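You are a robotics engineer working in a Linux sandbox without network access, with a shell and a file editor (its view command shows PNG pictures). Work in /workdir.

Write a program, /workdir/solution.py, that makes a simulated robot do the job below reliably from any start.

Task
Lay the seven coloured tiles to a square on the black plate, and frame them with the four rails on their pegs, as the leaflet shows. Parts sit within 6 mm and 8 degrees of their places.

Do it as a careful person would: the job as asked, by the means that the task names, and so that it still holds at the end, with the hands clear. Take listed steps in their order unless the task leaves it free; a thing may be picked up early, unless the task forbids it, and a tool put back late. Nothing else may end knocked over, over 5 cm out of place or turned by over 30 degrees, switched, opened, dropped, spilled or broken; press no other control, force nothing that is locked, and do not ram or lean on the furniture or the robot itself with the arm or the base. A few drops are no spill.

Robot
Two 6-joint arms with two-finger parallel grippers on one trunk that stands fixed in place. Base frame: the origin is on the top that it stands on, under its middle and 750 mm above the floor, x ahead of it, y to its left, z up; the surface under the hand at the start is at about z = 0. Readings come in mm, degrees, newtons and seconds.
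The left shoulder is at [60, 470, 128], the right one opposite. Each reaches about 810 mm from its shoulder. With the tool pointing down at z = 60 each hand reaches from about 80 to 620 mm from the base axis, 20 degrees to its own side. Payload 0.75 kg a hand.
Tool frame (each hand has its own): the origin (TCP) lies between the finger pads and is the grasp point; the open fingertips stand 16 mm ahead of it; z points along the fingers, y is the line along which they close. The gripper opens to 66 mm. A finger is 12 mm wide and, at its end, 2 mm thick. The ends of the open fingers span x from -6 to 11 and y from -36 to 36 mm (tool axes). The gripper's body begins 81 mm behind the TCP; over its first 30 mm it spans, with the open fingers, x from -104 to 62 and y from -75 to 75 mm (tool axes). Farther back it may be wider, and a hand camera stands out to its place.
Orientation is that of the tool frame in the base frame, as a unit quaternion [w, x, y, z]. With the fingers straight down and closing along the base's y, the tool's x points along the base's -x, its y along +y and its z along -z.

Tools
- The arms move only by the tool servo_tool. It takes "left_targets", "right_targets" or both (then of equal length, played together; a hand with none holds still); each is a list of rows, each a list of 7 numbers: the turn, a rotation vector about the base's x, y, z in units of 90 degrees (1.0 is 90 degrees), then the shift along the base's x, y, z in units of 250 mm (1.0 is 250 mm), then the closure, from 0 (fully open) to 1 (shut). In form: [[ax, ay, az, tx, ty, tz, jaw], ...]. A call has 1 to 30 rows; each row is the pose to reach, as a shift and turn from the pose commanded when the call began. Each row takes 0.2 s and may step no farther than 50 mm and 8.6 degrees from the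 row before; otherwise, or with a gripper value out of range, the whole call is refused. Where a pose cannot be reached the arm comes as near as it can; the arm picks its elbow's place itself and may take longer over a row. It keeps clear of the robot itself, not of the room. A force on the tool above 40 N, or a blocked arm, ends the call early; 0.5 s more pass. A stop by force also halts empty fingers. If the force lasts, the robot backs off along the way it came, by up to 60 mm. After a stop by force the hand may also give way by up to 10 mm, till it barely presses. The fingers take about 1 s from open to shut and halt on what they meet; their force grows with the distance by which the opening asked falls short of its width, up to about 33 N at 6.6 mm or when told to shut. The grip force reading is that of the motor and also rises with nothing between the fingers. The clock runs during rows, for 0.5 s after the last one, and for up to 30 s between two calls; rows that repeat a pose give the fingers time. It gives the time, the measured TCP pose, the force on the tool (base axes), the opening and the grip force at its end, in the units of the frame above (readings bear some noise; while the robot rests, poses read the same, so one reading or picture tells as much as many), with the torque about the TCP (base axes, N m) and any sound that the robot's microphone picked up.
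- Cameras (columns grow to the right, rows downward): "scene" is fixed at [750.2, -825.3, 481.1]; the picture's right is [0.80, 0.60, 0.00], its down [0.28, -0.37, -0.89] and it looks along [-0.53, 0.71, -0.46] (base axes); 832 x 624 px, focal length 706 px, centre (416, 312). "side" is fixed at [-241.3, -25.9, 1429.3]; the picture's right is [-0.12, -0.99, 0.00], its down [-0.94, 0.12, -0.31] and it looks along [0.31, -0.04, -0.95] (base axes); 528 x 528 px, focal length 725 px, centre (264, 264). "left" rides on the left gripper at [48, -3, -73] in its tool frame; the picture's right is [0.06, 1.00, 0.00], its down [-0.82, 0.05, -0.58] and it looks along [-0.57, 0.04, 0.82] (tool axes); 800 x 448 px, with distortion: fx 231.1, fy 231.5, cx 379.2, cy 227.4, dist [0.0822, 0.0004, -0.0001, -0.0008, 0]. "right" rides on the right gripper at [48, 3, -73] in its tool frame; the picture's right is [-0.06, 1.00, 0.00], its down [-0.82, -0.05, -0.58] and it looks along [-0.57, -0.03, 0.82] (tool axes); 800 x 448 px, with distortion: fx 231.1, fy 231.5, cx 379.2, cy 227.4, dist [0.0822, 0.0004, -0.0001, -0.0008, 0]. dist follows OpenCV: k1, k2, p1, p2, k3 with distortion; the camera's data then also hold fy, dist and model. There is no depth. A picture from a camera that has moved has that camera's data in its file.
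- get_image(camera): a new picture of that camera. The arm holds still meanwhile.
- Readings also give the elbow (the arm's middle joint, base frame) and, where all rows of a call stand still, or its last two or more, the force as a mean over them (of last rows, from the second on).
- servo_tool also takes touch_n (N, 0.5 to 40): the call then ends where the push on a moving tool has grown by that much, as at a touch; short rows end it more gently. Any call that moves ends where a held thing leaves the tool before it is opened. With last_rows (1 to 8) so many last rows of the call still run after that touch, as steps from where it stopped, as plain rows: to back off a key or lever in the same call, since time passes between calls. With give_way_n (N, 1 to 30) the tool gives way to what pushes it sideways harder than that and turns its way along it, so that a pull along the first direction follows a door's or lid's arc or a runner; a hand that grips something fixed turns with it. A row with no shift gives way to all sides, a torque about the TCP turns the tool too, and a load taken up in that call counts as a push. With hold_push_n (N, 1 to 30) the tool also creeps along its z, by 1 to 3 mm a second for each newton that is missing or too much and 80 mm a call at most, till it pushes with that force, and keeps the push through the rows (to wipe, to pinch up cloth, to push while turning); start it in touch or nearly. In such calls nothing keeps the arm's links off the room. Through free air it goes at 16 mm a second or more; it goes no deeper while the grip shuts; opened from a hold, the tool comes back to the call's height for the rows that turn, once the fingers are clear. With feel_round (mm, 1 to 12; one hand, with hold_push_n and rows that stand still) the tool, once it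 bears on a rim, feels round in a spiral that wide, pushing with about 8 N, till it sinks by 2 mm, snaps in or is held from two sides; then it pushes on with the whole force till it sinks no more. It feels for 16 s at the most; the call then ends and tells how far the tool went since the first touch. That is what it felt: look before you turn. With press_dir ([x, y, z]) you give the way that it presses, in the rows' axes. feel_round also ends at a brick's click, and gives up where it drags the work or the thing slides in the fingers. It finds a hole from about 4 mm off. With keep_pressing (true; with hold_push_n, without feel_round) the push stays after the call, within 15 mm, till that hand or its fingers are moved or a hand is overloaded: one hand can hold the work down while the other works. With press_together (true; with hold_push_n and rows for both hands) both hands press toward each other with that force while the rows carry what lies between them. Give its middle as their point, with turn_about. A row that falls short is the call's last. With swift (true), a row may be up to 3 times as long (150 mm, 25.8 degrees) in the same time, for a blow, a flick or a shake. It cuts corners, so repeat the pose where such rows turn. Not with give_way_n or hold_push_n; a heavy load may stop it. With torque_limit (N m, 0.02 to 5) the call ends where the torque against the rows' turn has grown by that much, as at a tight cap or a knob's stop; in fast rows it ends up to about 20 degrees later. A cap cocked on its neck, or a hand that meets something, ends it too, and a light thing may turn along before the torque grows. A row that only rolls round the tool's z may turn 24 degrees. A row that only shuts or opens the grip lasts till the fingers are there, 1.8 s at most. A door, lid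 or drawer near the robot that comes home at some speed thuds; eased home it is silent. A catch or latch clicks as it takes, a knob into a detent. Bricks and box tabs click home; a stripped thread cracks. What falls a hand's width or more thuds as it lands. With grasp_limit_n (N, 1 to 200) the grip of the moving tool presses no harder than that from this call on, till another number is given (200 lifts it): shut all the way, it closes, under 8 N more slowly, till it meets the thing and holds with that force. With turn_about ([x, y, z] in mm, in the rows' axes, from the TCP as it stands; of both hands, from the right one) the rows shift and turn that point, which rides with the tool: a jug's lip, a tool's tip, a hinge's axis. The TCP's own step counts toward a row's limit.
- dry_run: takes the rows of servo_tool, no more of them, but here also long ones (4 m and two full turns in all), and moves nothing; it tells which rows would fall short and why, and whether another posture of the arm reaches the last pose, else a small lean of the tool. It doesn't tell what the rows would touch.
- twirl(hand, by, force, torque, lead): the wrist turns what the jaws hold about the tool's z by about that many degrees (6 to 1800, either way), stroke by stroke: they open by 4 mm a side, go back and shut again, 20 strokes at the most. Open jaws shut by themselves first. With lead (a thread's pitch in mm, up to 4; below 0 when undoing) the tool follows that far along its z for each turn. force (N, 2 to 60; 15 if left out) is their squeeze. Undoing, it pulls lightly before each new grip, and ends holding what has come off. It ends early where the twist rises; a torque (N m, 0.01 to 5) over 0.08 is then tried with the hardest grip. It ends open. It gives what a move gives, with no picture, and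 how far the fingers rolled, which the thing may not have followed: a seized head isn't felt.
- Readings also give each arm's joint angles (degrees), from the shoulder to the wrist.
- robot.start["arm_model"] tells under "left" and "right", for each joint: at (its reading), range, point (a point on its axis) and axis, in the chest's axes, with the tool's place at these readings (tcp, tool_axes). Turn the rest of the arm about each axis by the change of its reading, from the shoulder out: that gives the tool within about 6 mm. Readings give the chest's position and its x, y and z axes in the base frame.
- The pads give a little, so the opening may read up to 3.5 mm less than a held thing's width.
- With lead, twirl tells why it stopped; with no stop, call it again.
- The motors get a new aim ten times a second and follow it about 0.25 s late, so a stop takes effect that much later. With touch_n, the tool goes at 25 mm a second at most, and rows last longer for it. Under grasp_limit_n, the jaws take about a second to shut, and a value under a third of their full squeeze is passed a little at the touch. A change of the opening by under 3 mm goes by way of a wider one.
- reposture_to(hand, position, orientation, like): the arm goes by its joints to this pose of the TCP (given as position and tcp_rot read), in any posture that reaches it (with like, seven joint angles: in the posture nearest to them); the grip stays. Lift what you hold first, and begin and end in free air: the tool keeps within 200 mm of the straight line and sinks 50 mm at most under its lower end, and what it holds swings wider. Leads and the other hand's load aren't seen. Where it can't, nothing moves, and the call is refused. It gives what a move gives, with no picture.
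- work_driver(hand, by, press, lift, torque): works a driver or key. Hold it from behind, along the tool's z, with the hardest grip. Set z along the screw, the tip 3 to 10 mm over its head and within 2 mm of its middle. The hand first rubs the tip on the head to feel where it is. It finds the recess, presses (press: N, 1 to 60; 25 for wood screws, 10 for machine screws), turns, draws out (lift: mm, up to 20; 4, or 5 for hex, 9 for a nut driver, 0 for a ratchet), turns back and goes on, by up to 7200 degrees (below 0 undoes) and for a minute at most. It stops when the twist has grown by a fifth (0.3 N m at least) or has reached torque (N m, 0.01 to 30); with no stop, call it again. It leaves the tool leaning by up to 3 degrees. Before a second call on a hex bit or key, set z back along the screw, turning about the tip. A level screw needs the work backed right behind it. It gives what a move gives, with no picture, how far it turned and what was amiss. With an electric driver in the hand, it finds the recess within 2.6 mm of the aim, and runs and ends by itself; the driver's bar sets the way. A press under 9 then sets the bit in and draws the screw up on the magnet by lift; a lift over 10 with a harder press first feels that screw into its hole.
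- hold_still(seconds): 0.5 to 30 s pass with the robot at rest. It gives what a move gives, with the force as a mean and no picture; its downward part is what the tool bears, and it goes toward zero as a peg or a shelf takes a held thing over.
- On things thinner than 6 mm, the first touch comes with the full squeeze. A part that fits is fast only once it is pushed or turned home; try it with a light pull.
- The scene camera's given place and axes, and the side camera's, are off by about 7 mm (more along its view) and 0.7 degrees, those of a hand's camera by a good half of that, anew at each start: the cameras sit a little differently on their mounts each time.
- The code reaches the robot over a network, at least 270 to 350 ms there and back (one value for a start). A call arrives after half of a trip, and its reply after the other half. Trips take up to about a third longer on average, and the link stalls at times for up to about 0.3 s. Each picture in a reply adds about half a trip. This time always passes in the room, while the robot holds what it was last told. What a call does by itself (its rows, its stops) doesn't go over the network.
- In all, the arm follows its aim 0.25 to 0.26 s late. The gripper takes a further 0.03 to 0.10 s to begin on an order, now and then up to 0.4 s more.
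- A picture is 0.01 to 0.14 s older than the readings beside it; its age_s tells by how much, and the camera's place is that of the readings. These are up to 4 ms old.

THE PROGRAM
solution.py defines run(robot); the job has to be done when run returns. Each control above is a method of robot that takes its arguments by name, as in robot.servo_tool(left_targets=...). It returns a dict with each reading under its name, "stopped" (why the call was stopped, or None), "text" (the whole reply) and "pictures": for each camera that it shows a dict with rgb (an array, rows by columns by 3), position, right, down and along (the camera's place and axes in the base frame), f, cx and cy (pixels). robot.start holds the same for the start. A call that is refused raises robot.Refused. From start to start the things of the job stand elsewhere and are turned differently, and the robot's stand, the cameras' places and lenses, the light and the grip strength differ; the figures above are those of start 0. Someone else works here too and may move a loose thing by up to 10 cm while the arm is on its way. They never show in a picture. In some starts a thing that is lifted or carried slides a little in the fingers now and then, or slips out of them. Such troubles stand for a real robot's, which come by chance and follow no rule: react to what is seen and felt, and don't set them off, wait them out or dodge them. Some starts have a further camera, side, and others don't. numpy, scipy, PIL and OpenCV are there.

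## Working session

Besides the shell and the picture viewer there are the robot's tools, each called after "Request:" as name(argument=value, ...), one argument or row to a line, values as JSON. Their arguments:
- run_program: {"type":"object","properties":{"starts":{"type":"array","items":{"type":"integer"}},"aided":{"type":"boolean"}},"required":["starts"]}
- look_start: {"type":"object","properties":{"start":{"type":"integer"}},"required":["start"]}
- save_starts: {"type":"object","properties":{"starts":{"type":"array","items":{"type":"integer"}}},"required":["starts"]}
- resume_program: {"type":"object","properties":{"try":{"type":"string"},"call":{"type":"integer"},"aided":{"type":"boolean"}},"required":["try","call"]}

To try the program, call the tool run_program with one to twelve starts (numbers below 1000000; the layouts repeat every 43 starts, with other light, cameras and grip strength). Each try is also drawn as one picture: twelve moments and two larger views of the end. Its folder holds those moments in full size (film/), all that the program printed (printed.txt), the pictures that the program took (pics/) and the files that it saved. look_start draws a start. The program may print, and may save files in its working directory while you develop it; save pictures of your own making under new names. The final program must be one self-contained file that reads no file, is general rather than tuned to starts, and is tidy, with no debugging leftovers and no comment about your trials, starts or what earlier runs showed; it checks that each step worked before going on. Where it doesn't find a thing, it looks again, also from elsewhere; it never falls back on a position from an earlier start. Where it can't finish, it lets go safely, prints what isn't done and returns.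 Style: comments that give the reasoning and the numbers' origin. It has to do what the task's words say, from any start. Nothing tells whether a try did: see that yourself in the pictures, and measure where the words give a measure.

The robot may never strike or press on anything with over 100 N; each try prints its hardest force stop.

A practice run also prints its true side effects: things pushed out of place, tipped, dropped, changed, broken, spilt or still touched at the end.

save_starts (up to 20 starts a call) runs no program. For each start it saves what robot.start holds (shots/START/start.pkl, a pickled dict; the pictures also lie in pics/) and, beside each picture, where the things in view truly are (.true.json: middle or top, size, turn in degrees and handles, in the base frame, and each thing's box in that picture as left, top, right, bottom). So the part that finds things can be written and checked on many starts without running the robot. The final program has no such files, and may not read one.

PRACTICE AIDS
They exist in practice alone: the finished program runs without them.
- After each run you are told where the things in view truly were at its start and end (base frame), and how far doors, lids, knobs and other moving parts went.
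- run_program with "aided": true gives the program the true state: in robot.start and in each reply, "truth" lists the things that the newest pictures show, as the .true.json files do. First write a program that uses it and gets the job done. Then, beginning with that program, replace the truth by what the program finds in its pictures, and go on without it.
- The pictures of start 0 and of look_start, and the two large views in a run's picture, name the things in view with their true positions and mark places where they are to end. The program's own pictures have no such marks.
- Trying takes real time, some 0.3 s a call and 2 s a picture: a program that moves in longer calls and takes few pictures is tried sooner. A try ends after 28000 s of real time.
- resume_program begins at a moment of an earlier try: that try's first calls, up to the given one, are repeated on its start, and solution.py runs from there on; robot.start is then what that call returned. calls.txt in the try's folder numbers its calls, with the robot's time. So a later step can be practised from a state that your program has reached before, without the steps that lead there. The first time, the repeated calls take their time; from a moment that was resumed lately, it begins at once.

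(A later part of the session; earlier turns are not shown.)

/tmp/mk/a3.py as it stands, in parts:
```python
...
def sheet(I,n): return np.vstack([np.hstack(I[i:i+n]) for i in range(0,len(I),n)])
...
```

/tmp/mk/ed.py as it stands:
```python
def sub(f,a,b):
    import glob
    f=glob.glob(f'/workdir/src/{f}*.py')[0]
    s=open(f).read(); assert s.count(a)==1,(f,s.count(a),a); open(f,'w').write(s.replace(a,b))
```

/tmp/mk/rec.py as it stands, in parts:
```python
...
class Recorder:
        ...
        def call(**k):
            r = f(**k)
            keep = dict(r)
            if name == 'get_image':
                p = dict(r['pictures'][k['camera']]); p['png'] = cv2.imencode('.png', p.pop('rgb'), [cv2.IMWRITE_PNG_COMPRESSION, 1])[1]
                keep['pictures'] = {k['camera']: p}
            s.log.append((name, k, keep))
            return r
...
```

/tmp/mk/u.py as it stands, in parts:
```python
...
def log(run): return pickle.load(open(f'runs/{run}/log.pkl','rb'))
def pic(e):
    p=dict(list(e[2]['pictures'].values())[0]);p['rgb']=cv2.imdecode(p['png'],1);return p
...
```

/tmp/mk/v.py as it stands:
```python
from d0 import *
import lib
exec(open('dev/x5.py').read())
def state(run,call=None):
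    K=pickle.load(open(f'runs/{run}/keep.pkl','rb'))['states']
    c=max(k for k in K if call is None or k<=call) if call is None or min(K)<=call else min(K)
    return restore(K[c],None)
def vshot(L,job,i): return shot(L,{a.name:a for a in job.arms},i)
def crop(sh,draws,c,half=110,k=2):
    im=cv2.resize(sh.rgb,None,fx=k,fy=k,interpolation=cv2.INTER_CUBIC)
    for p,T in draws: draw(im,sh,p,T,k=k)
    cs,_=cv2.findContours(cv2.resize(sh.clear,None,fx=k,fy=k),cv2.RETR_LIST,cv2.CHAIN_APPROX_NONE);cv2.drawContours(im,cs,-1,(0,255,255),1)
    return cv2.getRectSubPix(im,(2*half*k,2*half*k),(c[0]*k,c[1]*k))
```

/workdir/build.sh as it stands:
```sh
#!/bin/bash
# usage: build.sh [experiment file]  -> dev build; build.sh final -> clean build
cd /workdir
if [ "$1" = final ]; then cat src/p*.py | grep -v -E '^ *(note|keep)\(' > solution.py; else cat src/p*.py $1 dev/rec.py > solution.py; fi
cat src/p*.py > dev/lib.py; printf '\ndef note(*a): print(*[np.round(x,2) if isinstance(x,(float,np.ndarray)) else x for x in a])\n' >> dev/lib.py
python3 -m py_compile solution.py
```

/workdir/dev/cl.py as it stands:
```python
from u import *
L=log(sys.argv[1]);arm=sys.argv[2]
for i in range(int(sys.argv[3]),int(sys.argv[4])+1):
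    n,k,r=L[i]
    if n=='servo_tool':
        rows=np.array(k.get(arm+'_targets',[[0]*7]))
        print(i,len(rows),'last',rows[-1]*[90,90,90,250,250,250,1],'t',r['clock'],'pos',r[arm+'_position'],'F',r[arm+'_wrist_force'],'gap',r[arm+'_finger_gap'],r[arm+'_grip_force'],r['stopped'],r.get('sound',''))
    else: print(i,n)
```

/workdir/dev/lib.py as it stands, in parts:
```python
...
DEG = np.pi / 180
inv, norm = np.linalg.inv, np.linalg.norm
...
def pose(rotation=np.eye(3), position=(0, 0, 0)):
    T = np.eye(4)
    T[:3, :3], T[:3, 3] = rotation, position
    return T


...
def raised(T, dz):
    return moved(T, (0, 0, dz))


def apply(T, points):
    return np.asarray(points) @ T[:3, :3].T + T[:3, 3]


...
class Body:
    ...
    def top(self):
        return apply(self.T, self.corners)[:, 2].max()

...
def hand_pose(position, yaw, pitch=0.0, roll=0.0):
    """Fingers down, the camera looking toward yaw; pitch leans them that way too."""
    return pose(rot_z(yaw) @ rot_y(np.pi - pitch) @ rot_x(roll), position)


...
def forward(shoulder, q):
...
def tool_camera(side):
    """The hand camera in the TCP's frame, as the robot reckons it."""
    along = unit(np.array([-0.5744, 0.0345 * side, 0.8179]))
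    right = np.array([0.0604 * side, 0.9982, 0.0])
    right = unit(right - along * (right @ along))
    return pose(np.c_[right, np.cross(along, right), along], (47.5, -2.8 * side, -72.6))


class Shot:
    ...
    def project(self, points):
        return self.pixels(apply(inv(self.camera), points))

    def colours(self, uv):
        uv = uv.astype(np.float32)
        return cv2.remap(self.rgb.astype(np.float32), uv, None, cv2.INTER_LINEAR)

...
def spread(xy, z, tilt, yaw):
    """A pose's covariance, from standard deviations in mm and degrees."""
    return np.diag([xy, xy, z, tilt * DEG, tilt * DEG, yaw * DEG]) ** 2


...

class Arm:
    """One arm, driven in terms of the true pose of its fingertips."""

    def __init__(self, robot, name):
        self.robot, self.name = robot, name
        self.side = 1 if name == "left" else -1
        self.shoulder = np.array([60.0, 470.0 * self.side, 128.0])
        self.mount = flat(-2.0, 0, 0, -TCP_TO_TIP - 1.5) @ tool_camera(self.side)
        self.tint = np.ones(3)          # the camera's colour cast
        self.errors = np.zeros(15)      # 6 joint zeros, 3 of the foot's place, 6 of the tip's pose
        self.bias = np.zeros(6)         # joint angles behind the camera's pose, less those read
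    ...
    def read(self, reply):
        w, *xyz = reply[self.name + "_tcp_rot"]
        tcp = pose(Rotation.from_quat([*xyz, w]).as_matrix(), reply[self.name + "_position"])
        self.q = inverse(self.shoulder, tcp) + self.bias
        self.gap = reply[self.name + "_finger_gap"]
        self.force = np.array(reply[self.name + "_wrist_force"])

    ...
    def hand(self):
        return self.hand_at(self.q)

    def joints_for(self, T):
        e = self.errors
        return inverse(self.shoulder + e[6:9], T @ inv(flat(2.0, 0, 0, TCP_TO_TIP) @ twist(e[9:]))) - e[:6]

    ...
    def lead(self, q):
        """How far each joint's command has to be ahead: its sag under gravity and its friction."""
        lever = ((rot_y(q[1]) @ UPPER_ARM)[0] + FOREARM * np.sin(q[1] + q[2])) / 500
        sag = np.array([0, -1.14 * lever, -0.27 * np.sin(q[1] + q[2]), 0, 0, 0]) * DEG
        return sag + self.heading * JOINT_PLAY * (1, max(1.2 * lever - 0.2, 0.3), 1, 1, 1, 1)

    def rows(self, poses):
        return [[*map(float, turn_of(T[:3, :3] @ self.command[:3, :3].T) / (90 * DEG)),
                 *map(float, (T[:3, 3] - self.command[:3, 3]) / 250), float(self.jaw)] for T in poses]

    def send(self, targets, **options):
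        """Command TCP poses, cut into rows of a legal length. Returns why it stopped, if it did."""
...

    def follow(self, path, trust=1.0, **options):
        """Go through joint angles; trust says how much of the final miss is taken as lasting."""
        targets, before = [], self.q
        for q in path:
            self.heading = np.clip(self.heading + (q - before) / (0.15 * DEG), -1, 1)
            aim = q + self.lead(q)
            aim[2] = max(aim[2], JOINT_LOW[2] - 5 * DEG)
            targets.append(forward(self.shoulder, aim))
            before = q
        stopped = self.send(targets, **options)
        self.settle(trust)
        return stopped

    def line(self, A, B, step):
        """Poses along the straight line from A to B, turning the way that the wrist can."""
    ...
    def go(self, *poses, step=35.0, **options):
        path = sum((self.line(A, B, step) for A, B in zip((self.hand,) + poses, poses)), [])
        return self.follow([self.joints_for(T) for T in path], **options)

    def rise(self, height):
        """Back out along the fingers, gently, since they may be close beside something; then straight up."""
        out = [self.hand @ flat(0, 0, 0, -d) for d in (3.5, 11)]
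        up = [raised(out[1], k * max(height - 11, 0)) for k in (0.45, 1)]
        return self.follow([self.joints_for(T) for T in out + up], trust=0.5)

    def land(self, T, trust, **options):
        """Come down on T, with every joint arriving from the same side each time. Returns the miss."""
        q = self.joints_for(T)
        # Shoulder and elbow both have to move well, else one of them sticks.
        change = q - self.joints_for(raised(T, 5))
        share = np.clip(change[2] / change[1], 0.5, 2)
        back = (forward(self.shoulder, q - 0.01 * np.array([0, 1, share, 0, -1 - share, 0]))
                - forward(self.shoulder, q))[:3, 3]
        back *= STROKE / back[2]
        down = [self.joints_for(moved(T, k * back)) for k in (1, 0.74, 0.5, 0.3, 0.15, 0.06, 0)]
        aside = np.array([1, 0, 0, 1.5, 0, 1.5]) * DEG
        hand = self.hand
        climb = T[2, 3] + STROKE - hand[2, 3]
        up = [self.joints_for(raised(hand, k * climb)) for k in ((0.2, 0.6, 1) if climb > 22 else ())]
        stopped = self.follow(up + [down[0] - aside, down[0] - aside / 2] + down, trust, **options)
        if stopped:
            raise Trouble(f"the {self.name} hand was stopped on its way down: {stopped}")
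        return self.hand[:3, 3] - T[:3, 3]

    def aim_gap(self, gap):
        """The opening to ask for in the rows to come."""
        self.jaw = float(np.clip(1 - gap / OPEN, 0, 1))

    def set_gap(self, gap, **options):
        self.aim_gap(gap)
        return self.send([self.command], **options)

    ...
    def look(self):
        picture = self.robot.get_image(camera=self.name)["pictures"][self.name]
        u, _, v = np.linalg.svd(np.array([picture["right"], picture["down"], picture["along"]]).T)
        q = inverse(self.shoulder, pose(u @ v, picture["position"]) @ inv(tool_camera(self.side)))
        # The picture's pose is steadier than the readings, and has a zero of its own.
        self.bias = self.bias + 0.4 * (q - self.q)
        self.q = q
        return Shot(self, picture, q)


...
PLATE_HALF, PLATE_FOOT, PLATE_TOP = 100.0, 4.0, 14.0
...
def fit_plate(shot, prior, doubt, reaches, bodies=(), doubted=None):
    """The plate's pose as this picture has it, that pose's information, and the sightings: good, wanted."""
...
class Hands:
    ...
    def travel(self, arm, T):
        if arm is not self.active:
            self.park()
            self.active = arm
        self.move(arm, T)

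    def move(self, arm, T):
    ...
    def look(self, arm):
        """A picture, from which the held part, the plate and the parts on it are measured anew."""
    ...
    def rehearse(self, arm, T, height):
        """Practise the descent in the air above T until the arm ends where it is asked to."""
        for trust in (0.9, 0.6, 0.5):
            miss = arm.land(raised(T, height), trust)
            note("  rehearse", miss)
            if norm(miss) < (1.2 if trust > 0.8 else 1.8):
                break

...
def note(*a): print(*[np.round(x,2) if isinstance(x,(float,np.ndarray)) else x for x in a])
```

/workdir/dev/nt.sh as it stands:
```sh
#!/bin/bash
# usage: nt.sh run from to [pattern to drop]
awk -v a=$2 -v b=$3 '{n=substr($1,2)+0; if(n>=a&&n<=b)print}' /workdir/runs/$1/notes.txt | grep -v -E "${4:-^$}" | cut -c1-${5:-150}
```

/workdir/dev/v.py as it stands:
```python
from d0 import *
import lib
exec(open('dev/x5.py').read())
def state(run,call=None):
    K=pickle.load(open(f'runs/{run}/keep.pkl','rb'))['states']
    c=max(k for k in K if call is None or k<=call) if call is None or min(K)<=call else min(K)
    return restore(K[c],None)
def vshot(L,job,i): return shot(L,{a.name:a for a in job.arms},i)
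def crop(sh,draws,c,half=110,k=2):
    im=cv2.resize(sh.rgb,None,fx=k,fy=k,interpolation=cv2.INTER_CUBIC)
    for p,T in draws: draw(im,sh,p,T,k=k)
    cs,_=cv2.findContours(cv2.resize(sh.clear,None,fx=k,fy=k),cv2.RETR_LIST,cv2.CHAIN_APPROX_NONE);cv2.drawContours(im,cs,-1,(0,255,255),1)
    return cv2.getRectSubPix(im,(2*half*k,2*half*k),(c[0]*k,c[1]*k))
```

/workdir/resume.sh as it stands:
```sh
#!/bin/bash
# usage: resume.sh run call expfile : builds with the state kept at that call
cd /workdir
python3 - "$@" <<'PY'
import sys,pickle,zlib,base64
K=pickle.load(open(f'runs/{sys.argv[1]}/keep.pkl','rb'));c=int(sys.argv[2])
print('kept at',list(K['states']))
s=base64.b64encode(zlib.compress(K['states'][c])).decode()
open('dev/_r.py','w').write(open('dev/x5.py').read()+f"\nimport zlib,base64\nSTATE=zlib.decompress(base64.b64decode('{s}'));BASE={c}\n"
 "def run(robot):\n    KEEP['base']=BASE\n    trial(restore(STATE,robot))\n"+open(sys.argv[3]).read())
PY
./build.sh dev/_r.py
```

```bash
cd /workdir; cat > dev/top.py <<'E'
# usage: top.py run call... : rectified top views of the plate with the model's outlines
from v import *
run=sys.argv[1];L=log(run);P=[i for i,e in enumerate(L) if e[0]=='get_image'];ims=[]
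for a in sys.argv[2:]:
    i=max(p for p in P if p<=int(a));job=state(run,i);sh=vshot(L,job,i)
    T=job.scene.anchor
    T=fit_plate(sh,T,spread(4,0.6,0.15,1.5),(12,8,4,2))[0]
    g=np.stack(np.meshgrid(np.arange(100,-100,-.4),np.arange(100,-100,-.4),indexing='ij'),-1)
    im=sh.colours(sh.project(apply(T,np.dstack([g,np.full(g.shape[:2],19.)]))));im=np.uint8(im).copy()
    a=int((100-64.4)/.4);cv2.rectangle(im,(a,a),(500-a,500-a),(255,255,255),1)
    cv2.putText(im,str(i),(5,20),0,.7,(255,255,255),2);ims.append(im)
sheet(ims,min(3,len(ims)),1)
E
python3 dev/top.py 021_start11 481 485 499 513 573 651
```

```text
(no output)
```

View /workdir/v/a.png

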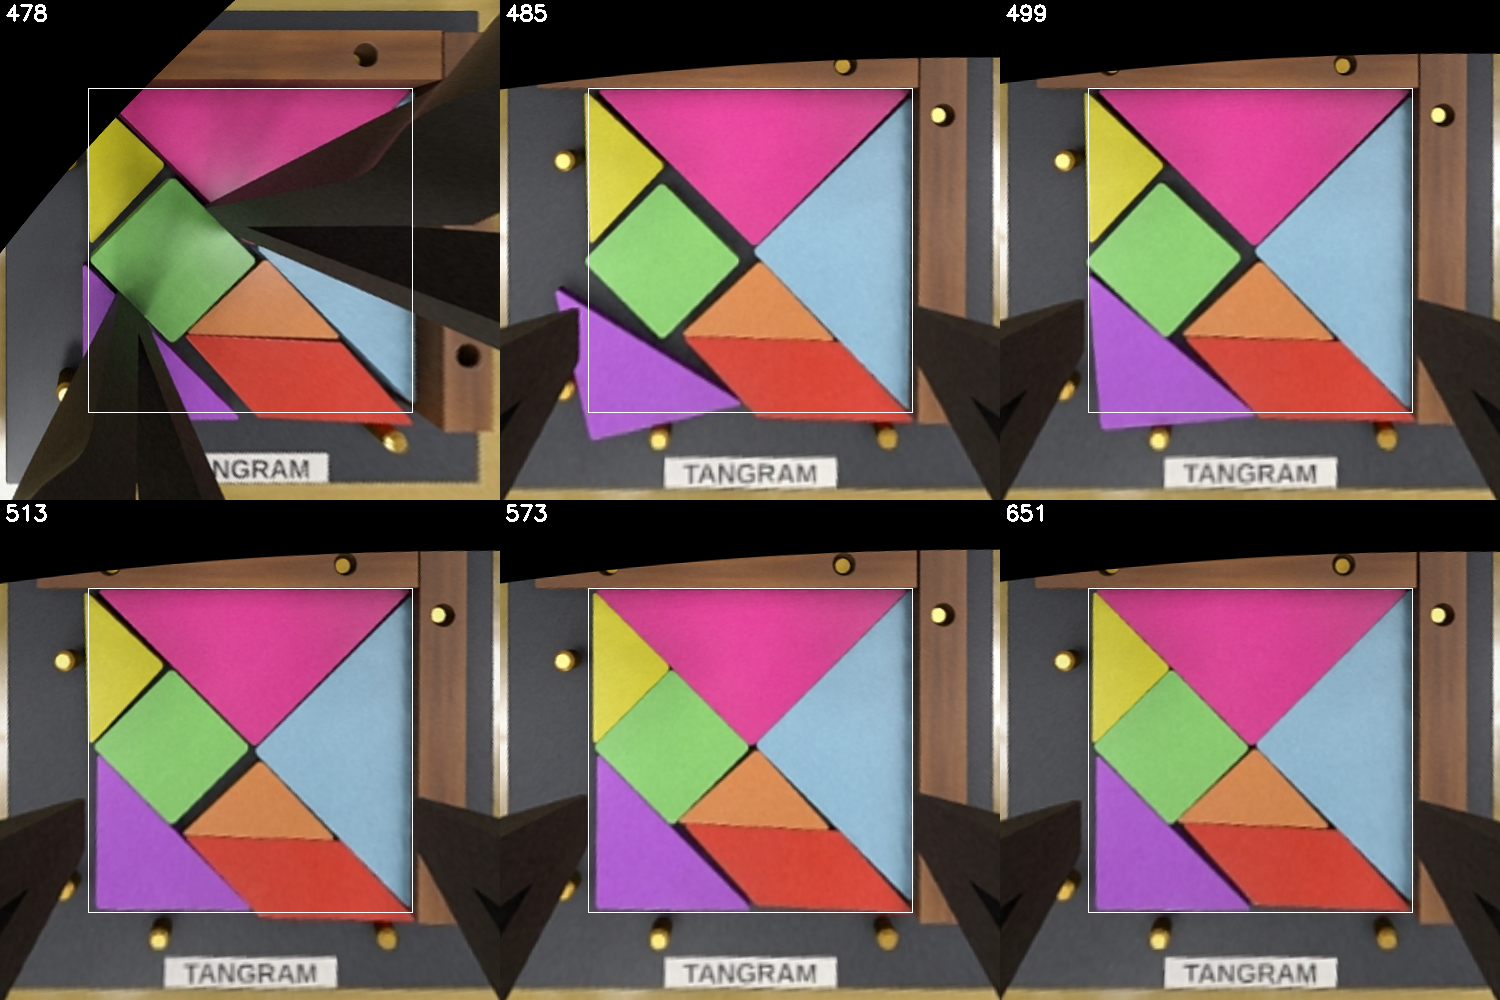

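```bash
cd /workdir; python3 dev/cl.py 021_start16 left 208 214; python3 dev/cl.py 021_start16 right 208 214 | tail -5; dev/nt.sh 021_start16 200 226 "measure|plate|rehearse|laid|inspected" 130; echo;  python3 dev/cl.py 021_start16 left 410 416; dev/nt.sh 021_start36 238 282 "measure|plate|rehearse|laid|inspected" 130; python3 dev/cl.py 021_start36 left 241 246;
```

```text
208 1 last [0 0 0 0 0 0 0] t 442.3 pos [274.9, 436.2, 226.4] F [1.0, -1.4, -0.2] gap 66.0 0.1 None 
209 1 last [0 0 0 0 0 0 0] t 445.1 pos [274.8, 436.3, 226.5] F [1.7, -0.9, -0.2] gap 66.0 0.0 None 
210 1 last [0 0 0 0 0 0 0] t 446.3 pos [274.8, 436.3, 226.5] F [1.5, 0.0, -0.6] gap 66.0 0.1 None 
211 1 last [0 0 0 0 0 0 0] t 448.0 pos [275.0, 436.5, 226.7] F [1.4, -1.8, 0.3] gap 66.0 0.0 None 
212 get_image
213 1 last [0 0 0 0 0 0 0] t 450.4 pos [274.9, 436.6, 226.7] F [-0.1, 0.0, 0.3] gap 66.0 0.0 stopped in row 5 (right hand): the held thing left the tool; the commanded pose is now the measured one 
214 1 last [0 0 0 0 0 0 0] t 452.0 pos [274.9, 436.6, 226.7] F [-0.2, 0.4, 0.9] gap 66.0 0.1 None 
210 1 last [0. 0. 0. 0. 0. 0. 1.] t 446.3 pos [145.4, -242.4, 16.0] F [0.1, 0.7, 11.8] gap 30.1 27.4 None 
211 4 last [ 1.28 -0.4   0.02  2.38  5.88 52.8   1.  ] t 448.0 pos [144.8, -241.6, 61.2] F [-0.3, 0.6, -4.8] gap 30.1 26.7 None 
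212 get_image
213 9 last [ -0.17   1.57 -18.91  39.49 316.29  14.08   1.  ] t 450.4 pos [159.0, -128.3, 65.1] F [2.6, 6.0, -0.4] gap 0.0 14.0 stopped in row 5 (right hand): the held thing left the tool; the commanded pose is now the measured one 
214 4 last [ 0.85 -0.25 -0.02  0.75  2.37 18.55  1.  ] t 452.0 pos [158.3, -130.3, 79.3] F [0.1, 0.5, -5.1] gap 0.0 13.6 None 
[200] KEPT
[201] move left [270. 440. 210.] -45.0 1 miss [-1.82 -0.99  1.31] None
[202] relocate yellow right 0.1 0.0 to [177.5  67.5   0. ] 30.0
[203] move right [ 136.64 -254.34   56.29] 48.41 2 miss [ 4.11 -3.07  2.24] None
[209]   land [-0.53 -0.22  0.27] force [0.  0.1 3.2]
[210]   closed 30.1 30.46
[212]   held yellow [-0.4   0.44  0.11 -0.03 -0.12  0.16] 1.0 1.0 gap 30.1
[213] TROUBLE the yellow tile slipped out of the fingers
[216] move right [290.72  22.5  105.  ] 60.0 1 miss [ 1.77 -3.12 -3.17] None
[218] move right [ 270. -440.  210.] 45.0 1 miss [-3.22  4.66  1.82] None
[219] move left [335.72  74.46 105.  ] 180.0 1 miss [ 0.04 -2.22 -3.8 ] None
[221] move left [270. 440. 210.] -45.0 1 miss [0.89 3.52 3.44] None
[222] move right [ 139.8 -149.   130. ] 30.0 2 miss [ 1.21 -3.38  0.64] None
[224] move right [ 160.29 -154.49  130.  ] 120.0 1 miss [0.49 3.53 1.51] None
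[225] spot yellow 0.79 [ 127.84 -206.36    2.95] 0.01
[225] KEPT
[225] relocate yellow right 0.0 0.0 to [177.5  67.5   0. ] 30.0
[226] move right [ 132.32 -207.97   56.45] 70.24 1 miss [-0.69 -3.51 -0.76] None

410 12 last [-0.   -0.12  0.06 -1.29  0.12 -0.16  0.17] t 901.3 pos [387.8, 217.9, 32.8] F [1.7, -0.7, 2.8] gap 54.9 0.0 None 
411 9 last [  0.05   0.08  -0.05  -0.08   0.08 -16.08   0.17] t 904.0 pos [387.2, 218.6, 16.8] F [-2.1, 0.5, 6.0] gap 54.9 0.1 None 
412 1 last [0. 0. 0. 0. 0. 0. 1.] t 905.9 pos [387.8, 220.6, 16.7] F [-3.0, 2.4, 7.5] gap 43.1 26.3 None 
413 4 last [-1.28 -1.64  0.06  4.65 -1.03 61.4   1.  ] t 907.6 pos [387.9, 220.6, 62.3] F [0.0, -0.1, -5.0] gap 43.1 26.8 None 
414 get_image
415 20 last [   4.42   -6.27 -137.22 -112.46  -97.15    9.2     1.  ] t 911.9 pos [320.0, 162.1, 70.6] F [-0.4, 1.0, 0.7] gap 0.0 21.5 stopped in row 14 (left hand): the held thing left the tool; the commanded pose is now the measured one 
416 4 last [-0.77 -0.66 -0.01  1.67 -1.55 20.08  1.  ] t 913.5 pos [319.4, 163.0, 80.7] F [-0.4, -0.2, -5.2] gap 0.0 21.1 None 
[241]   land [-0.24  0.52 -0.56] force [ 0.7 -0.4  5.5]
[242]   closed 30.0 30.46
[244]   held yellow [ 2.19  0.68 -0.2  -0.04  0.18  0.13] 0.89 0.89 gap 30.0
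[245] TROUBLE the yellow tile slipped out of the fingers
[248] move left [314.65  75.74 105.  ] 0.0 1 miss [-2.18 -0.47 -1.82] None
[251] move left [344.65  75.74 105.  ] 180.0 1 miss [ 0.77  0.01 -0.7 ] None
[254] move left [321.6  115.17 130.  ] 0.0 1 miss [0.19 4.27 1.69] None
[257] move left [349.59 122.67 130.  ] -150.0 1 miss [-0.61 -3.97 -0.03] None
[258] spot yellow 0.73 [344.87 107.71  19.87] 5.43
[258] KEPT
[260] move left [329.87 107.71  85.  ] 0.0 1 miss [ 2.03  2.42 -2.29] None
[263] move left [357.86 115.21  85.  ] -150.0 1 miss [-2.44 -2.29  0.96] None
[264] fetch yellow left 24.0 0.0
[266] move left [345.89 102.14  70.25] 22.48 1 miss [ 0.47  2.84 -2.78] None
[272]   land [ 0.74 -0.55  4.82] force [-0.8  0.6 13.5]
[274]   land [ 1.16 -0.11  4.81] force [-1.7  1.   9.1]
[276]   land [-0.66 -1.26  4.62] force [-0.2  0.7 13.3]
[278]   land [ 0.55 -0.12  4.92] force [-2.5  2.8 10.1]
[278] TROUBLE the left hand does not come down where it should
[281] move left [315.57  74.78 105.  ] 0.0 1 miss [-0.71 -1.13  4.75] None
241 9 last [  0.07   0.2    0.25   0.95   0.3  -15.87   0.37] t 524.2 pos [195.5, 52.1, 15.7] F [0.7, -0.4, 5.5] gap 41.0 0.0 None 
242 1 last [0. 0. 0. 0. 0. 0. 1.] t 525.5 pos [191.8, 51.6, 15.4] F [-3.1, 1.8, 7.4] gap 30.0 32.0 None 
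243 4 last [-2.01 -0.58 -0.61 -2.16 -5.61 62.43  1.  ] t 527.1 pos [193.1, 50.2, 63.1] F [-0.2, -1.0, -4.4] gap 30.0 31.8 None 
244 get_image
245 13 last [  0.16   2.58  91.05 169.56  78.41   1.69   1.  ] t 531.0 pos [339.2, 113.8, 73.0] F [2.2, -4.1, -0.5] gap 0.0 18.4 stopped in row 13 (left hand): the held thing left the tool; the commanded pose is now the measured one 
246 4 last [-0.91 -0.69 -0.03  1.03 -1.69 21.83  1.  ] t 532.7 pos [337.3, 113.2, 86.9] F [1.0, -0.8, -4.5] gap 0.0 18.0 None 
```

```bash
cd /workdir; dev/nt.sh 021_start11 461 485 "measure|plate|rehearse|laid|inspected (pink|blue|rail|red|ora|yel)" 130| sed -E 's/\[ +/[/g; s/ +/ /g'; python3 dev/cl.py 021_start11 left 476 481;  dev/nt.sh 021_start16 598 621 "measure|plate|rehearse|laid|move|inspected (pink|blue|rail|red|ora|yel)" 130| sed -E 's/\[ +/[/g; s/ +/ /g';python3 dev/cl.py 021_start16 left 612 616; dev/nt.sh 021_start16 243 265 "measure|plate|rehearse|laid|move|inspected (blue|rail|red|ora)" 130| sed -E 's/\[ +/[/g; s/ +/ /g';python3 dev/cl.py 021_start16 left 257 260;
```

```text
[461] inspected purple [-3.18 3.36 0.72 0.16] 0.07 False
[461] KEPT
[461] fetch green left 0.0 0.0
[462] move left [262.51 239.41 56.65] -161.21 1 miss [1.92 1.35 2.94] None
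[467] land [-0.41 0.42 0.19] force [0.6 0.3 8.7]
[468] closed 43.5 44.85
[470] held green [-0.64 0.72 -0.87 -0.45 -0.45 -0.02] 0.89 0.83 gap 43.5
[471] move left [327.03 110.35 60.86] -134.57 1 miss [-1.88 -1.37 -0.83] None
[472] held green [-0.01 -0.2 0.1 -0.24 -0.16 0.12] 0.97 0.97 gap 43.5
[472] staging 1.2 [0.25 -0.25] room 1.79 1.0 1.44
[472] staging 5.14 [-0.5 -0.5] room 2.49 3.75 0.29
[474] held green [0.08 -0.2 0.17 -0.17 -0.19 0.01] 1.0 1.0 gap 43.5
[474] staging 1.2 [0.25 -0.25] room 1.73 1.17 1.15
[474] staging 5.19 [-0.5 -0.5] room 2.43 3.91 0.3
[478] held green [-0.8 0.79 -0.88 -1.09 -1.04 -0.02] 0.94 0.97 gap 43.5
[478] land [-0.07 0.06 0.14] room 2.53 [-2.95 0.05 4.02 -0.16] force [1.6 -1.8 2.1]
[481] move left [312.74 76.5 105. ] 0.0 1 miss [-0.57 -0.43 -2.37] None
[484] move left [342.74 76.5 105. ] 180.0 1 miss [-2.4 -1.77 0.93] None
[485] inspected purple [-7.45 5.48 0.66 13.52] 0.06 False
[485] inspected green [-3.99 3.19 0.53 0.12] 0.02 False
[485] KEPT
[485] nudge purple 0 left 0.62 0.2 from [-7.45 5.48 0.66 13.52]
476 12 last [-0.11  0.14  0.03 -1.14 -1.76  1.03  1.  ] t 1067.0 pos [325.5, 100.9, 46.0] F [0.8, -1.3, 3.5] gap 43.5 32.2 None 
477 12 last [ -0.05  -0.16  -0.05   0.47   0.72 -11.91   1.  ] t 1070.2 pos [326.3, 102.2, 34.3] F [1.6, -1.8, 2.1] gap 43.5 33.1 None 
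478 get_image
479 1 last [0.   0.   0.   0.   0.   0.   0.28] t 1072.4 pos [325.4, 102.9, 32.6] F [-1.4, 0.6, 1.6] gap 47.5 0.1 None 
480 4 last [-1.62 -1.34  0.09  2.4  -2.88 62.74  0.28] t 1074.1 pos [327.4, 103.9, 80.8] F [-0.3, -0.3, -4.1] gap 47.5 0.1 None 
481 20 last [ -6.36   2.63 135.16 -11.44 -32.    26.18   0.  ] t 1079.0 pos [318.1, 71.1, 116.8] F [-4.5, 6.0, -1.2] gap 65.9 0.0 None 
[598] inspected purple [-3.56 2.53 0.74 0.11] 0.05 False
[598] KEPT
[598] fetch green left 0.0 0.0
[604] land [-0.41 -0.33 0.53] force [-0.1 -0.8 4. ]
[605] closed 43.4 44.85
[607] held green [-0.47 0.46 -1.09 -0.36 -0.37 0.09] 0.83 0.92 gap 43.4
[609] held green [0.35 -0.53 -0.06 -0.01 0.08 0.26] 1.0 1.0 gap 43.4
[609] staging 1.2 [0.25 0. ] room 1.2 0.54 2.37
[609] staging 4.98 [-0.5 -0.75] room 2.12 3.72 0.38
[611] held green [0.43 -0.42 -0.17 0.21 0.15 0.24] 1.0 1.0 gap 43.4
[611] staging 1.2 [0. 0.] room 1.22 0.74 1.92
[611] staging 4.87 [-1. -0.75] room 2.46 3.06 0.31
[614] held green [-0.39 0.45 -0.84 -2.3 -2.42 0.15] 0.72 0.89 gap 43.4
[614] land [1.34 -0.04 -0.28] room 2.12 [-1.59 -0.37 3.41 -0.15] force [1.4 -1.6 2.3]
[621] inspected purple [-7.06 5.68 0.78 9.82] 0.03 False
[621] inspected green [-3.15 2.75 0.51 -0.3 ] 0.02 False
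[621] KEPT
[621] nudge purple 0 left 0.63 0.2 from [-7.06 5.68 0.78 9.82]
612 12 last [-0.24 -0.08  0.04 -1.32 -0.64 -3.14  1.  ] t 1391.4 pos [322.3, 101.8, 48.1] F [1.0, -0.9, 3.6] gap 43.4 26.6 None 
613 12 last [  0.21   0.02   0.08   0.69  -0.07 -12.07   1.  ] t 1394.7 pos [324.4, 101.6, 35.7] F [1.4, -1.6, 2.3] gap 43.4 26.3 None 
614 get_image
615 1 last [0.   0.   0.   0.   0.   0.   0.29] t 1397.0 pos [323.4, 102.0, 34.2] F [-1.1, 0.3, 2.5] gap 46.5 0.1 None 
616 4 last [-1.37 -1.   -0.16  2.92 -3.71 62.31  0.29] t 1398.7 pos [324.9, 100.6, 80.9] F [0.5, 0.0, -4.0] gap 46.5 0.0 None 
[248] land [-0.79 0.18 0.63] force [-0.2 -0.4 8. ]
[249] closed 30.1 30.46
[251] held yellow [-1.1 0.61 -1.48 -0.02 0.46 -0.07] 1.0 1.0 gap 30.1
[253] held yellow [-4.2 0.59 -1.95 0.06 0.44 -0.52] 1.0 1.0 gap 30.1
[253] staging 1.2 [-9. -1.] room 3.91 2.38 0.52
[253] staging 3.07 [0. -1.5] room 3.19 2.59 0.23
[255] held yellow [-4.25 0.58 -1.81 0.08 0.41 -0.54] 1.0 1.0 gap 30.1
[255] staging 1.2 [-9. -1.25] room 4.18 2.45 0.52
[255] staging 3.21 [0. -1.5] room 3.35 2.58 0.24
[258] held yellow [-4.26 0.56 -1.68 0.06 0.41 -0.54] 1.0 1.0 gap 30.1
[258] land [-0.2 0.4 -0.05] room 3.58 [-0.82 1.82 3.43 -0.04] force [0.6 0. 3. ]
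[265] inspected pink [-0.13 4.52 0.03 0.42] 0.05 False
[265] inspected yellow [-9.2 -3.87 0.42 -1.17] 0.03 False
[265] KEPT
[265] nudge yellow 1 left 0.58 0.2 from [-9.2 -3.87 0.42 -1.17]
257 12 last [ -0.26  -0.08  -0.03   0.47  -0.36 -12.15   1.  ] t 544.6 pos [367.1, 121.0, 36.0] F [0.6, 0.0, 3.0] gap 30.1 27.0 None 
258 get_image
259 1 last [0.   0.   0.   0.   0.   0.   0.49] t 546.8 pos [365.1, 118.0, 35.9] F [-1.7, 0.4, 3.8] gap 33.2 0.3 None 
260 4 last [-1.89 -1.6  -0.45  0.39 -6.1  65.09  0.49] t 548.5 pos [366.4, 117.6, 84.3] F [0.1, 0.5, -3.1] gap 32.9 0.0 None 
```

```bash
cd /workdir; cat > dev/g1.py <<'E'
from u import *
for run in ('021_start11','021_start16','021_start22','021_start36'):
    L=log(run);A=[];B=[]
    for i in range(2,len(L)-2):
        n,k,r=L[i]
        if n!='servo_tool':continue
        arm='left' if 'left_targets' in k else 'right';rows=np.array(k[arm+'_targets'])
        if len(rows)<9 or r[arm+'_position'][2]>60 or r[arm+'_wrist_force'][2]>4.2 or rows[-1,5]>rows[-3,5]:continue
        j=i+1
        if L[j][0]=='get_image':
            p=pic(L[j]);u,_,v=np.linalg.svd(np.array([p['right'],p['down'],p['along']]).T)
            T=pose(u@v,p['position'])@inv(tool_camera(1 if arm=='left' else -1))
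            A.append(T[:3,3]-r[arm+'_position']);j+=1
        if L[j][0]=='servo_tool' and arm+'_targets' in L[j][1] and len(L[j][1][arm+'_targets'])==1:
            B.append(np.r_[np.array(L[j][2][arm+'_position'])-r[arm+'_position'],j-i,r[arm+'_wrist_force'][2],rows[-1,6],L[j][1][arm+'_targets'][0][6]])
    A=np.array(A);B=np.array(B);print(run,len(A),A.mean(0),A.std(0))
    for name,k in (('open from hold',(B[:,3]==2)&(B[:,6]<B[:,5])),('push',(B[:,3]==1)&(B[:,6]<B[:,5])),('close',B[:,6]>B[:,5])):
        print('  ',name,B[k,2])
E
python3 dev/g1.py; python3 - <<'E'
import sys;sys.path.insert(0,'/workdir/dev')
import os;os.chdir('/workdir')
from u import *
L=log('021_start11');print(L[478][2].keys());print(L[478][2]['text'][:600]);print(L[479][2]['text'][:900])
E
```

```text
021_start11 51 [0.57 0.5  0.06] [0.34 0.28 0.28]
   open from hold [-0.7 -1.6  0.  -1.9 -2.2 -2.1 -1.7]
   push [-0.2 -1.2 -1.6 -1.1 -0.5 -0.8 -1.  -0.4 -1.5 -0.5 -0.7 -1.  -0.7 -0.5 -0.8 -0.1 -0.6 -0.3 -0.6 -0.8 -0.2 -0.6 -0.6 -0.4 -0.6 -0.7]
   close [-0.7 -0.3 -0.8 -0.4 -0.6 -0.4 -0.8 -1.1]
021_start16 32 [-0.43 -0.59  0.15] [0.27 0.66 0.22]
   open from hold [-1.1 -4.4 -0.1 -0.6 -0.9 -0.6 -1.5]
   push [-0.2 -0.4  0.1 -0.4 -0.4 -0.7 -0.9 -0.5 -0.5 -0.5]
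   close [-0.5 -0.4 -0.2 -0.4 -0.1  0.  -1.1 -0.4 -1.6 -0.6]
021_start22 38 [ 0.38  0.71 -0.  ] [0.27 0.44 0.34]
   open from hold [-0.2 -1.9 -0.2 -1.6 -1.1 -1.8]
   push [ 0.  -0.1 -0.6 -0.7 -0.2 -1.4]
   close [-0.1 -0.6 -0.7 -0.7 -0.5 -0.9]
021_start36 37 [ 0.71 -0.05  0.13] [0.52 0.21 0.23]
   open from hold [-0.7 -1.  -0.4 -0.1 -1.2 -1.1 -0.5]
   push [-0.4 -0.4 -0.6 -0.5 -0.9 -0.1 -1.2 -0.6  0.1]
   close [-0.9 -0.9  0.1 -1.  -0.5 -0.8 -0.3 -0.8]
dict_keys(['stopped', 'text', 'taken', 'pictures'])
taken
clock: 1072.4
left_position: [325.4, 102.9, 32.6]
left_tcp_rot: [0.005, 0.924, 0.383, 0.013]
left_wrist_force: [-1.4, 0.6, 1.6]
left_mean force: [-0.6, 0.78, 2.05]
left_moment: [0.1, 0.08, 0.05]
left_finger_gap: 47.5
left_grip_force: 0.1
left_joint angles: [54.7, 25.8, 0.0, 91.9, -1.6, 61.4, -79.5]
left_elbow: [167.0, 319.0, 372.1]
right_position: [270.4, -439.1, 229.6]
right_tcp_rot: [0.002, -0.401, 0.916, -0.011]
right_wrist_force: [0.2, 0.3, 1.1]
right_mean force: [-0.06, 0.16, -0.03]
right_moment: [0.0, 0.02, -0.02]
right_finger_gap: 65.9
right_grip_force: 0.0
right_joint angles: [9.5, -28.1, 0.0, 116.5, -1.2, 91.2, -37.9]
right_elbow: [-27.8, -484.9, 421.1]
left joints allow a turn about the tool's z of: [90.0, -250.0]
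chest position: [-0.1, -0.0, 128.1]
chest axes: [[1.0, 0.0, 0.0], [0.0, 1.0, 0.0], [0.0, 0.0, 1.0]]
```

```bash
cd /workdir; cat > dev/t4.py <<'E'
def trial(job):
    sc=job.scene;robot=job.arms[0].robot
    for arm,yaw in ((job.arms[0],-45),(job.arms[1],60)):
        T=sc.plate.T@hand_pose((0,0,PLATE_TOP),yaw*DEG)
        arm.aim_gap(0);job.travel(arm,raised(T,45));job.look(arm)
        def still(n,gap=None,name=''):
            b=arm.hand
            if gap is not None: arm.aim_gap(gap)
            arm.send([arm.command]*n);note('RES',name,n,gap,arm.hand[:3,3]-b[:3,3],arm.force)
        for variant in range(3):
            arm.aim_gap(0);m=arm.land(raised(T,20),1.0);m=arm.land(raised(T,20),0.8);note('RES landed',m)
            if variant==0:
                for n in (1,1,5,1): still(n)
                still(1,20);still(1,0)
            if variant==1:
                still(1,20);still(1,0);still(1,20);still(5)
            if variant==2:
                b=arm.hand;arm.read(robot.hold_still(seconds=3));note('RES hold',arm.hand[:3,3]-b[:3,3]);still(1);still(1,20)
            b=arm.hand
            for h in (3.5,11):
                arm.follow([arm.joints_for(raised(b,h))],trust=0);note('RES   up',h,arm.hand[:3,3]-b[:3,3])
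        arm.aim_gap(0);arm.land(raised(T,20),1.0);job.look(arm);T=sc.plate.T@hand_pose((0,0,PLATE_TOP),yaw*DEG)
        job.rehearse(arm,T,16);arm.land(raised(T,4),0.0);note('RES at 4',arm.hand[:3,3]-T[:3,3],arm.force)
        for h in (2,0,-2,-4):
            arm.go(raised(T,h),step=1.0,trust=0.0);note('RES touch',h,arm.hand[:3,3]-T[:3,3],arm.force)
        arm.rise(45)
E
./resume.sh 021_start22 54 dev/t4.py
```

```text
kept at [54, 84, 111, 138, 156, 182, 213, 238, 266, 289, 319, 379, 404, 445, 524, 549, 633, 678, 717]
```

Request:
resume_program(
  try="021_start22",
  call=54,
)

```text
start 22: the program ran to its end; ended at 168 s after 39 calls; force stops 0; side effects: none; picture: runs/023_start22/film.png
truly, at the start (base frame, mm): frame rail middle [315.0, -160.0, 16.0], turned -90.0 degrees; frame rail middle [427.0, -200.0, 16.0], turned 90.0 degrees; frame rail middle [151.0, -98.0, 6.0], turned -152.0 degrees; frame rail middle [465.0, -160.0, 16.0], turned -90.0 degrees; large triangle tile middle [195.0, 346.0, 3.0], turned -19.0 degrees; large triangle tile middle [432.0, 354.0, 3.0], turned -96.0 degrees; small triangle tile middle [156.0, 136.0, 3.0], turned 43.0 degrees; small triangle tile middle [336.0, 375.0, 3.0], turned -84.0 degrees; parallelogram tile middle [181.0, -241.0, 3.0], turned 122.0 degrees; medium triangle tile middle [364.0, 227.0, 3.0], turned -92.0 degrees; square tile middle [258.0, 238.0, 3.0], turned -108.0 degrees; rail board middle [390.0, -160.0, 5.0], turned -90.0 degrees; frame plate middle [330.0, 75.0, 11.0], turned -90.0 degrees; colour reader middle [300.0, -375.0, 14.0], turned -90.0 degrees; tangram leaflet middle [604.0, 128.0, 133.0], turned -90.0 degrees; colour reader switch middle [335.0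, -417.0, 33.0], turned to -12.0 degrees (shut -12.0, open 12.0)
truly, at the end (base frame, mm): frame rail middle [315.0, -160.0, 16.0], turned -90.0 degrees; frame rail middle [427.0, -200.0, 16.0], turned 90.0 degrees; frame rail middle [151.0, -98.0, 6.0], turned -152.0 degrees; frame rail middle [465.0, -160.0, 16.0], turned -90.0 degrees; large triangle tile middle [195.0, 346.0, 3.0], turned -19.0 degrees; large triangle tile middle [432.0, 354.0, 3.0], turned -96.0 degrees; small triangle tile middle [156.0, 136.0, 3.0], turned 43.0 degrees; small triangle tile middle [336.0, 375.0, 3.0], turned -84.0 degrees; parallelogram tile middle [181.0, -241.0, 3.0], turned 122.0 degrees; medium triangle tile middle [364.0, 227.0, 3.0], turned -92.0 degrees; square tile middle [258.0, 238.0, 3.0], turned -108.0 degrees; frame plate middle [330.0, 75.0, 11.0], turned -90.0 degrees; rail board middle [390.0, -160.0, 5.0], turned -90.0 degrees; tangram tray middle [275.0, 525.0, 5.0], turned -90.0 degrees; wooden cube middle [415.0, 475.0, 15.0], turned -78.0 degrees; wooden cube middle [425.0, 545.0, 15.0], turned -110.0 degrees
truly, parts that move: colour reader switch turns from -12 (shut) to 12 (open) degrees: -12 at the start, -12 to -12 on the way, -12 at the end; read button slides from 0 (shut) to 3 (open) mm: -0 at the start, -0 to -0 on the way, -0 at the end; turntable switch turns from -12 (shut) to 12 (open) degrees: -12 at the start, -12 to -12 on the way, -12 at the end
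CRASH ~~~^^^^^^^^^^^^^^^^^^
  File "solution.py", line 1222, in travel
    self.move(arm, T)
    ~~~~~~~~~^^^^^^^^
  File "solution.py", line 1234, in move
    raise Trouble(f"the {arm.name} hand did not get where it should: {stopped}")
<run_path>.Trouble: the right hand did not get where it should: None
```

```bash
cd /workdir; grep -E "RES|plate|Trace|Error" runs/023_start22/notes.txt | sed -E 's/\[ +/[/g; s/ +/ /g'
```

```text
[2] plate [330.39 73.61] [0.18 -0.4 0.74 0.03 -0.06 -0. ] 71 63
[4] RES landed [0.71 -1.08 1.25]
[5] RES 1 None [-0.1 0.1 -0.3] [-0.5 0.4 3.4]
[6] RES 1 None [0.01 0.13 -0.21] [0.2 -1.2 2.3]
[7] RES 5 None [-0.2 0.2 -0.7] [0. 1. 2.2]
[8] RES 1 None [-0.1 0.1 -0.2] [-0.7 0.9 1.9]
[9] RES 1 20 [0.06 0.33 -0.91] [-2.2 3.6 0.1]
[10] RES 1 0 [0.32 0.1 -1.01] [0.9 -2.4 2.4]
[11] RES up 3.5 [1.41 -2.37 4.61]
[12] RES up 11 [0.46 -1.01 12.61]
[14] RES landed [1.88 2.33 -0.15]
[15] RES 1 20 [-0.22 0.12 -0.4 ] [0.9 -0.2 2.1]
[16] RES 1 0 [-0.31 0.44 -1.21] [-1.4 2.1 1. ]
[17] RES 1 20 [-0.32 0.32 -0.2 ] [-3. 5. 0.6]
[18] RES 5 None [0. 0. -0.1] [-2.4 2.9 0.2]
[19] RES up 3.5 [0.06 -0.76 3.29]
[20] RES up 11 [0.3 -2.56 14.02]
[22] RES landed [0.49 1.62 -0.54]
[23] RES hold [-0.42 0.52 -1. ]
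[24] RES 1 None [0.01 0.13 -0.21] [0.9 0.1 1.2]
[25] RES 1 20 [-0.14 0.46 -1.71] [-2.7 2.8 0.3]
[26] RES up 3.5 [0.68 -0.14 4.59]
[27] RES up 11 [0.91 -1.71 15.44]
[29] plate [330.39 73.61] [0.21 -0.18 0.76 0.03 -0.02 -0.04] 53 50
[31] RES at 4 [-1.07 0.26 5.19] [-0.3 -0.3 3.4]
[32] RES touch 2 [-1.57 1.21 1.38] [-1.8 2.9 2.4]
[33] RES touch 0 [0.54 -2.19 1.72] [-3.4 4.7 1.3]
[34] RES touch -2 [1.04 -2.27 1.31] [-0.7 1.2 6.1]
[35] RES touch -4 [1.04 -2.17 1.31] [2.5 -1.9 12.2]
[39] Traceback (most recent call last):
```

```bash
cd /workdir; dev/nt.sh 021_start11 712 772 "measure|move|laid|held|seat" 130 | sed -E 's/\[ +/[/g; s/ +/ /g' | head -48; python3 - <<'E'
import sys;sys.path.insert(0,'dev')
from u import *
L=log('021_start11');print(L[718][2]['right_joint angles'],L[718][2]['right_position'])
E
```

```text
[713] plate [330. 74.24] [0.16 0.7 -0.02 -0.01 -0. -0.02] 33 43
[715] plate [330.88 74.44] [0. -0. 0.04 0.01 0. 0. ] 30 38
[716] rehearse [-1.51 -0.44 0.07]
[717] rehearse [1.72 -0.11 0.16]
[718] entry [0. 0.] [-0.08 1.02 1.54] [0.6 1.7 3.1]
[722] plate [330.13 75.31] [0. 0. -0. -0. -0. -0.] 34 40
[723] rehearse [-0.7 -1.25 -1.01]
[724] rehearse [0.58 0.5 0.88]
[725] entry [0. 0.] [0.77 0.72 3.59] [-0.1 0.3 7.2]
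[728] plate [330.13 75.31] [0.17 -0.21 0.01 0. 0. -0. ] 51 53
[729] rehearse [-0.48 0.73 0.12]
[730] entry [0. 0.] [1.25 1. 3.3 ] [0.4 0.7 8.2]
[732] plate [330.13 75.31] [0.23 -0.43 0. 0.01 0. -0.03] 48 50
[733] rehearse [-0.06 -0.02 0.16]
[734] entry [0.9 0. ] [-0.07 1.58 3.49] [1.2 3.1 10.9]
[736] plate [330.13 75.31] [0.38 -0.26 -0.03 0.01 0. -0. ] 49 54
[737] rehearse [-0.78 1.02 0.11]
[738] rehearse [0.14 -0.42 -1.1 ]
[739] entry [0. 0.9] [0.85 1.96 3.52] [-0.8 -1. 7.6]
[741] plate [330.47 74.97] [0. -0. -0.01 -0. -0. 0. ] 44 49
[742] rehearse [-1.96 -0.56 -1.64]
[743] rehearse [-0.02 0.14 0.39]
[744] entry [-0.9 0. ] [0.31 1.57 1.06] [0.1 0.7 3.4]
[746] plate [330.5 75.09] [0. 0. 0.03 0. 0. 0. ] 47 52
[747] rehearse [-0.56 -0.07 -0.44]
[748] entry [-0. -0.9] [2.12 0.82 3.27] [1.4 4.2 7.2]
[750] plate [330.5 75.09] [0.02 -0.32 0.07 0.01 0.01 0.01] 52 53
[751] rehearse [1.52 -0.04 0.57]
[752] rehearse [-0.71 0.58 1.41]
[753] entry [1.5 0. ] [0.94 -0.03 3.07] [0.3 -0.3 6.6]
[756] plate [330.5 75.09] [0.05 0.11 -0.08 -0.01 -0.01 0.03] 49 52
[757] rehearse [0.7 -0.25 0.65]
[758] entry [0.46 1.43] [-0.79 -1.13 -0.56] [0.2 0.6 2.5]
[760] plate [330.64 75.35] [-0. 0. 0.01 0. 0. 0. ] 15 25
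[761] rehearse [-0.72 -0.57 -1.09]
[762] rehearse [-0.06 -0.85 0.27]
[763] entry [-1.21 0.88] [-0.36 1.55 0.91] [0.2 -0.8 2.8]
[765] plate [330.64 75.35] [0.04 0.01 -0.09 -0.01 -0.01 0.02] 17 30
[766] rehearse [1.45 -0.19 -1.78]
[767] rehearse [-0.21 -1.49 0.75]
[768] entry [-1.21 -0.88] [-1.6 2.39 0.54] [-0.8 -1. 3.5]
[770] plate [330.64 75.35] [-0.15 -0.12 -0.11 -0.01 -0.01 0.02] 15 16
[771] rehearse [0.43 -0.67 -0.48]
[772] entry [0.46 -1.43] [1.15 0.72 3.85] [-0.9 -0.3 6.4]
[772] TROUBLE a rail does not go onto its pegs
[66.4, 33.5, 0.0, 77.0, 4.6, 59.3, -29.7] [260.4, 22.7, 43.6]
```

```bash
cd /workdir; cat dev/ed.py; python3 - <<'E'
import sys;sys.path.insert(0,'dev')
from ed import sub
sub('p3','''    def follow(self, path, trust=1.0, **options):
        """Go through joint angles; trust says how much of the final miss is taken as lasting."""
''','''    def follow(self, path, trust=1.0, rest=False, **options):
        """Go through joint angles; trust says how much of the final miss is taken as lasting.

        While its command stays ahead, the arm creeps on by 1 to 3 mm, most of all when the
        jaws move. With rest, the command comes back to where the joints are free of strain.
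        """
''')
sub('p3','''            before = q
        stopped = self.send(targets, **options)
''','''            before = q
        if rest:
            self.heading = np.zeros(6)
            targets += [targets[-1]] * HOLD + [forward(self.shoulder, before + self.lead(before))]
        stopped = self.send(targets, **options)
''')
sub('p3','''down[0] - aside / 2] + down, trust, **options)''','''down[0] - aside / 2] + down, trust, REST, **options)''')
sub('p3','''

class Arm:''','''
HOLD, REST = 1, True


class Arm:''')
E
cat > dev/t4.py <<'E'
def trial(job):
    global HOLD,REST
    sc=job.scene;robot=job.arms[0].robot
    for arm,yaw,spot in ((job.arms[0],-45,(0,0)),(job.arms[1],90,(-73,-49))):
        T=sc.plate.T@hand_pose((*spot,PLATE_TOP+20),yaw*DEG)
        arm.aim_gap(0);job.travel(arm,raised(T,45));job.look(arm)
        for HOLD,REST in ((0,False),(0,True),(2,True)):
            arm.aim_gap(0);arm.land(raised(T,16),1.0);arm.land(raised(T,16),0.7);M=[];S=[];U=[]
            for k in range(6):
                M.append(arm.land(raised(T,16*(k%2==0)),0.0))
                if k%2:
                    b=arm.hand;arm.set_gap(12);S.append(arm.hand[:3,3]-b[:3,3]);arm.set_gap(0);S.append(arm.hand[:3,3]-b[:3,3])
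                    b=arm.hand;arm.follow([arm.joints_for(raised(b,3.5))],trust=0);U.append(arm.hand[:3,3]-b[:3,3])
            M=np.array(M);S=np.array(S);U=np.array(U)
            note('RES',arm.name,HOLD,REST,'miss',M.mean(0),M.std(0,ddof=1),'sink',S[::2].mean(0),S[1::2].mean(0),'up',U.mean(0),U.std(0))
        arm.rise(45)
E
./resume.sh 021_start11 54 dev/t4.py
```

```text
def sub(f,a,b):
    import glob
    f=glob.glob(f'/workdir/src/{f}*.py')[0]
    s=open(f).read(); assert s.count(a)==1,(f,s.count(a),a); open(f,'w').write(s.replace(a,b))
kept at [54, 127, 162, 188, 202, 228, 257, 299, 327, 354, 381, 409, 422, 447, 461, 485, 573, 651, 696, 828, 869, 877, 885, 893, 901]
```

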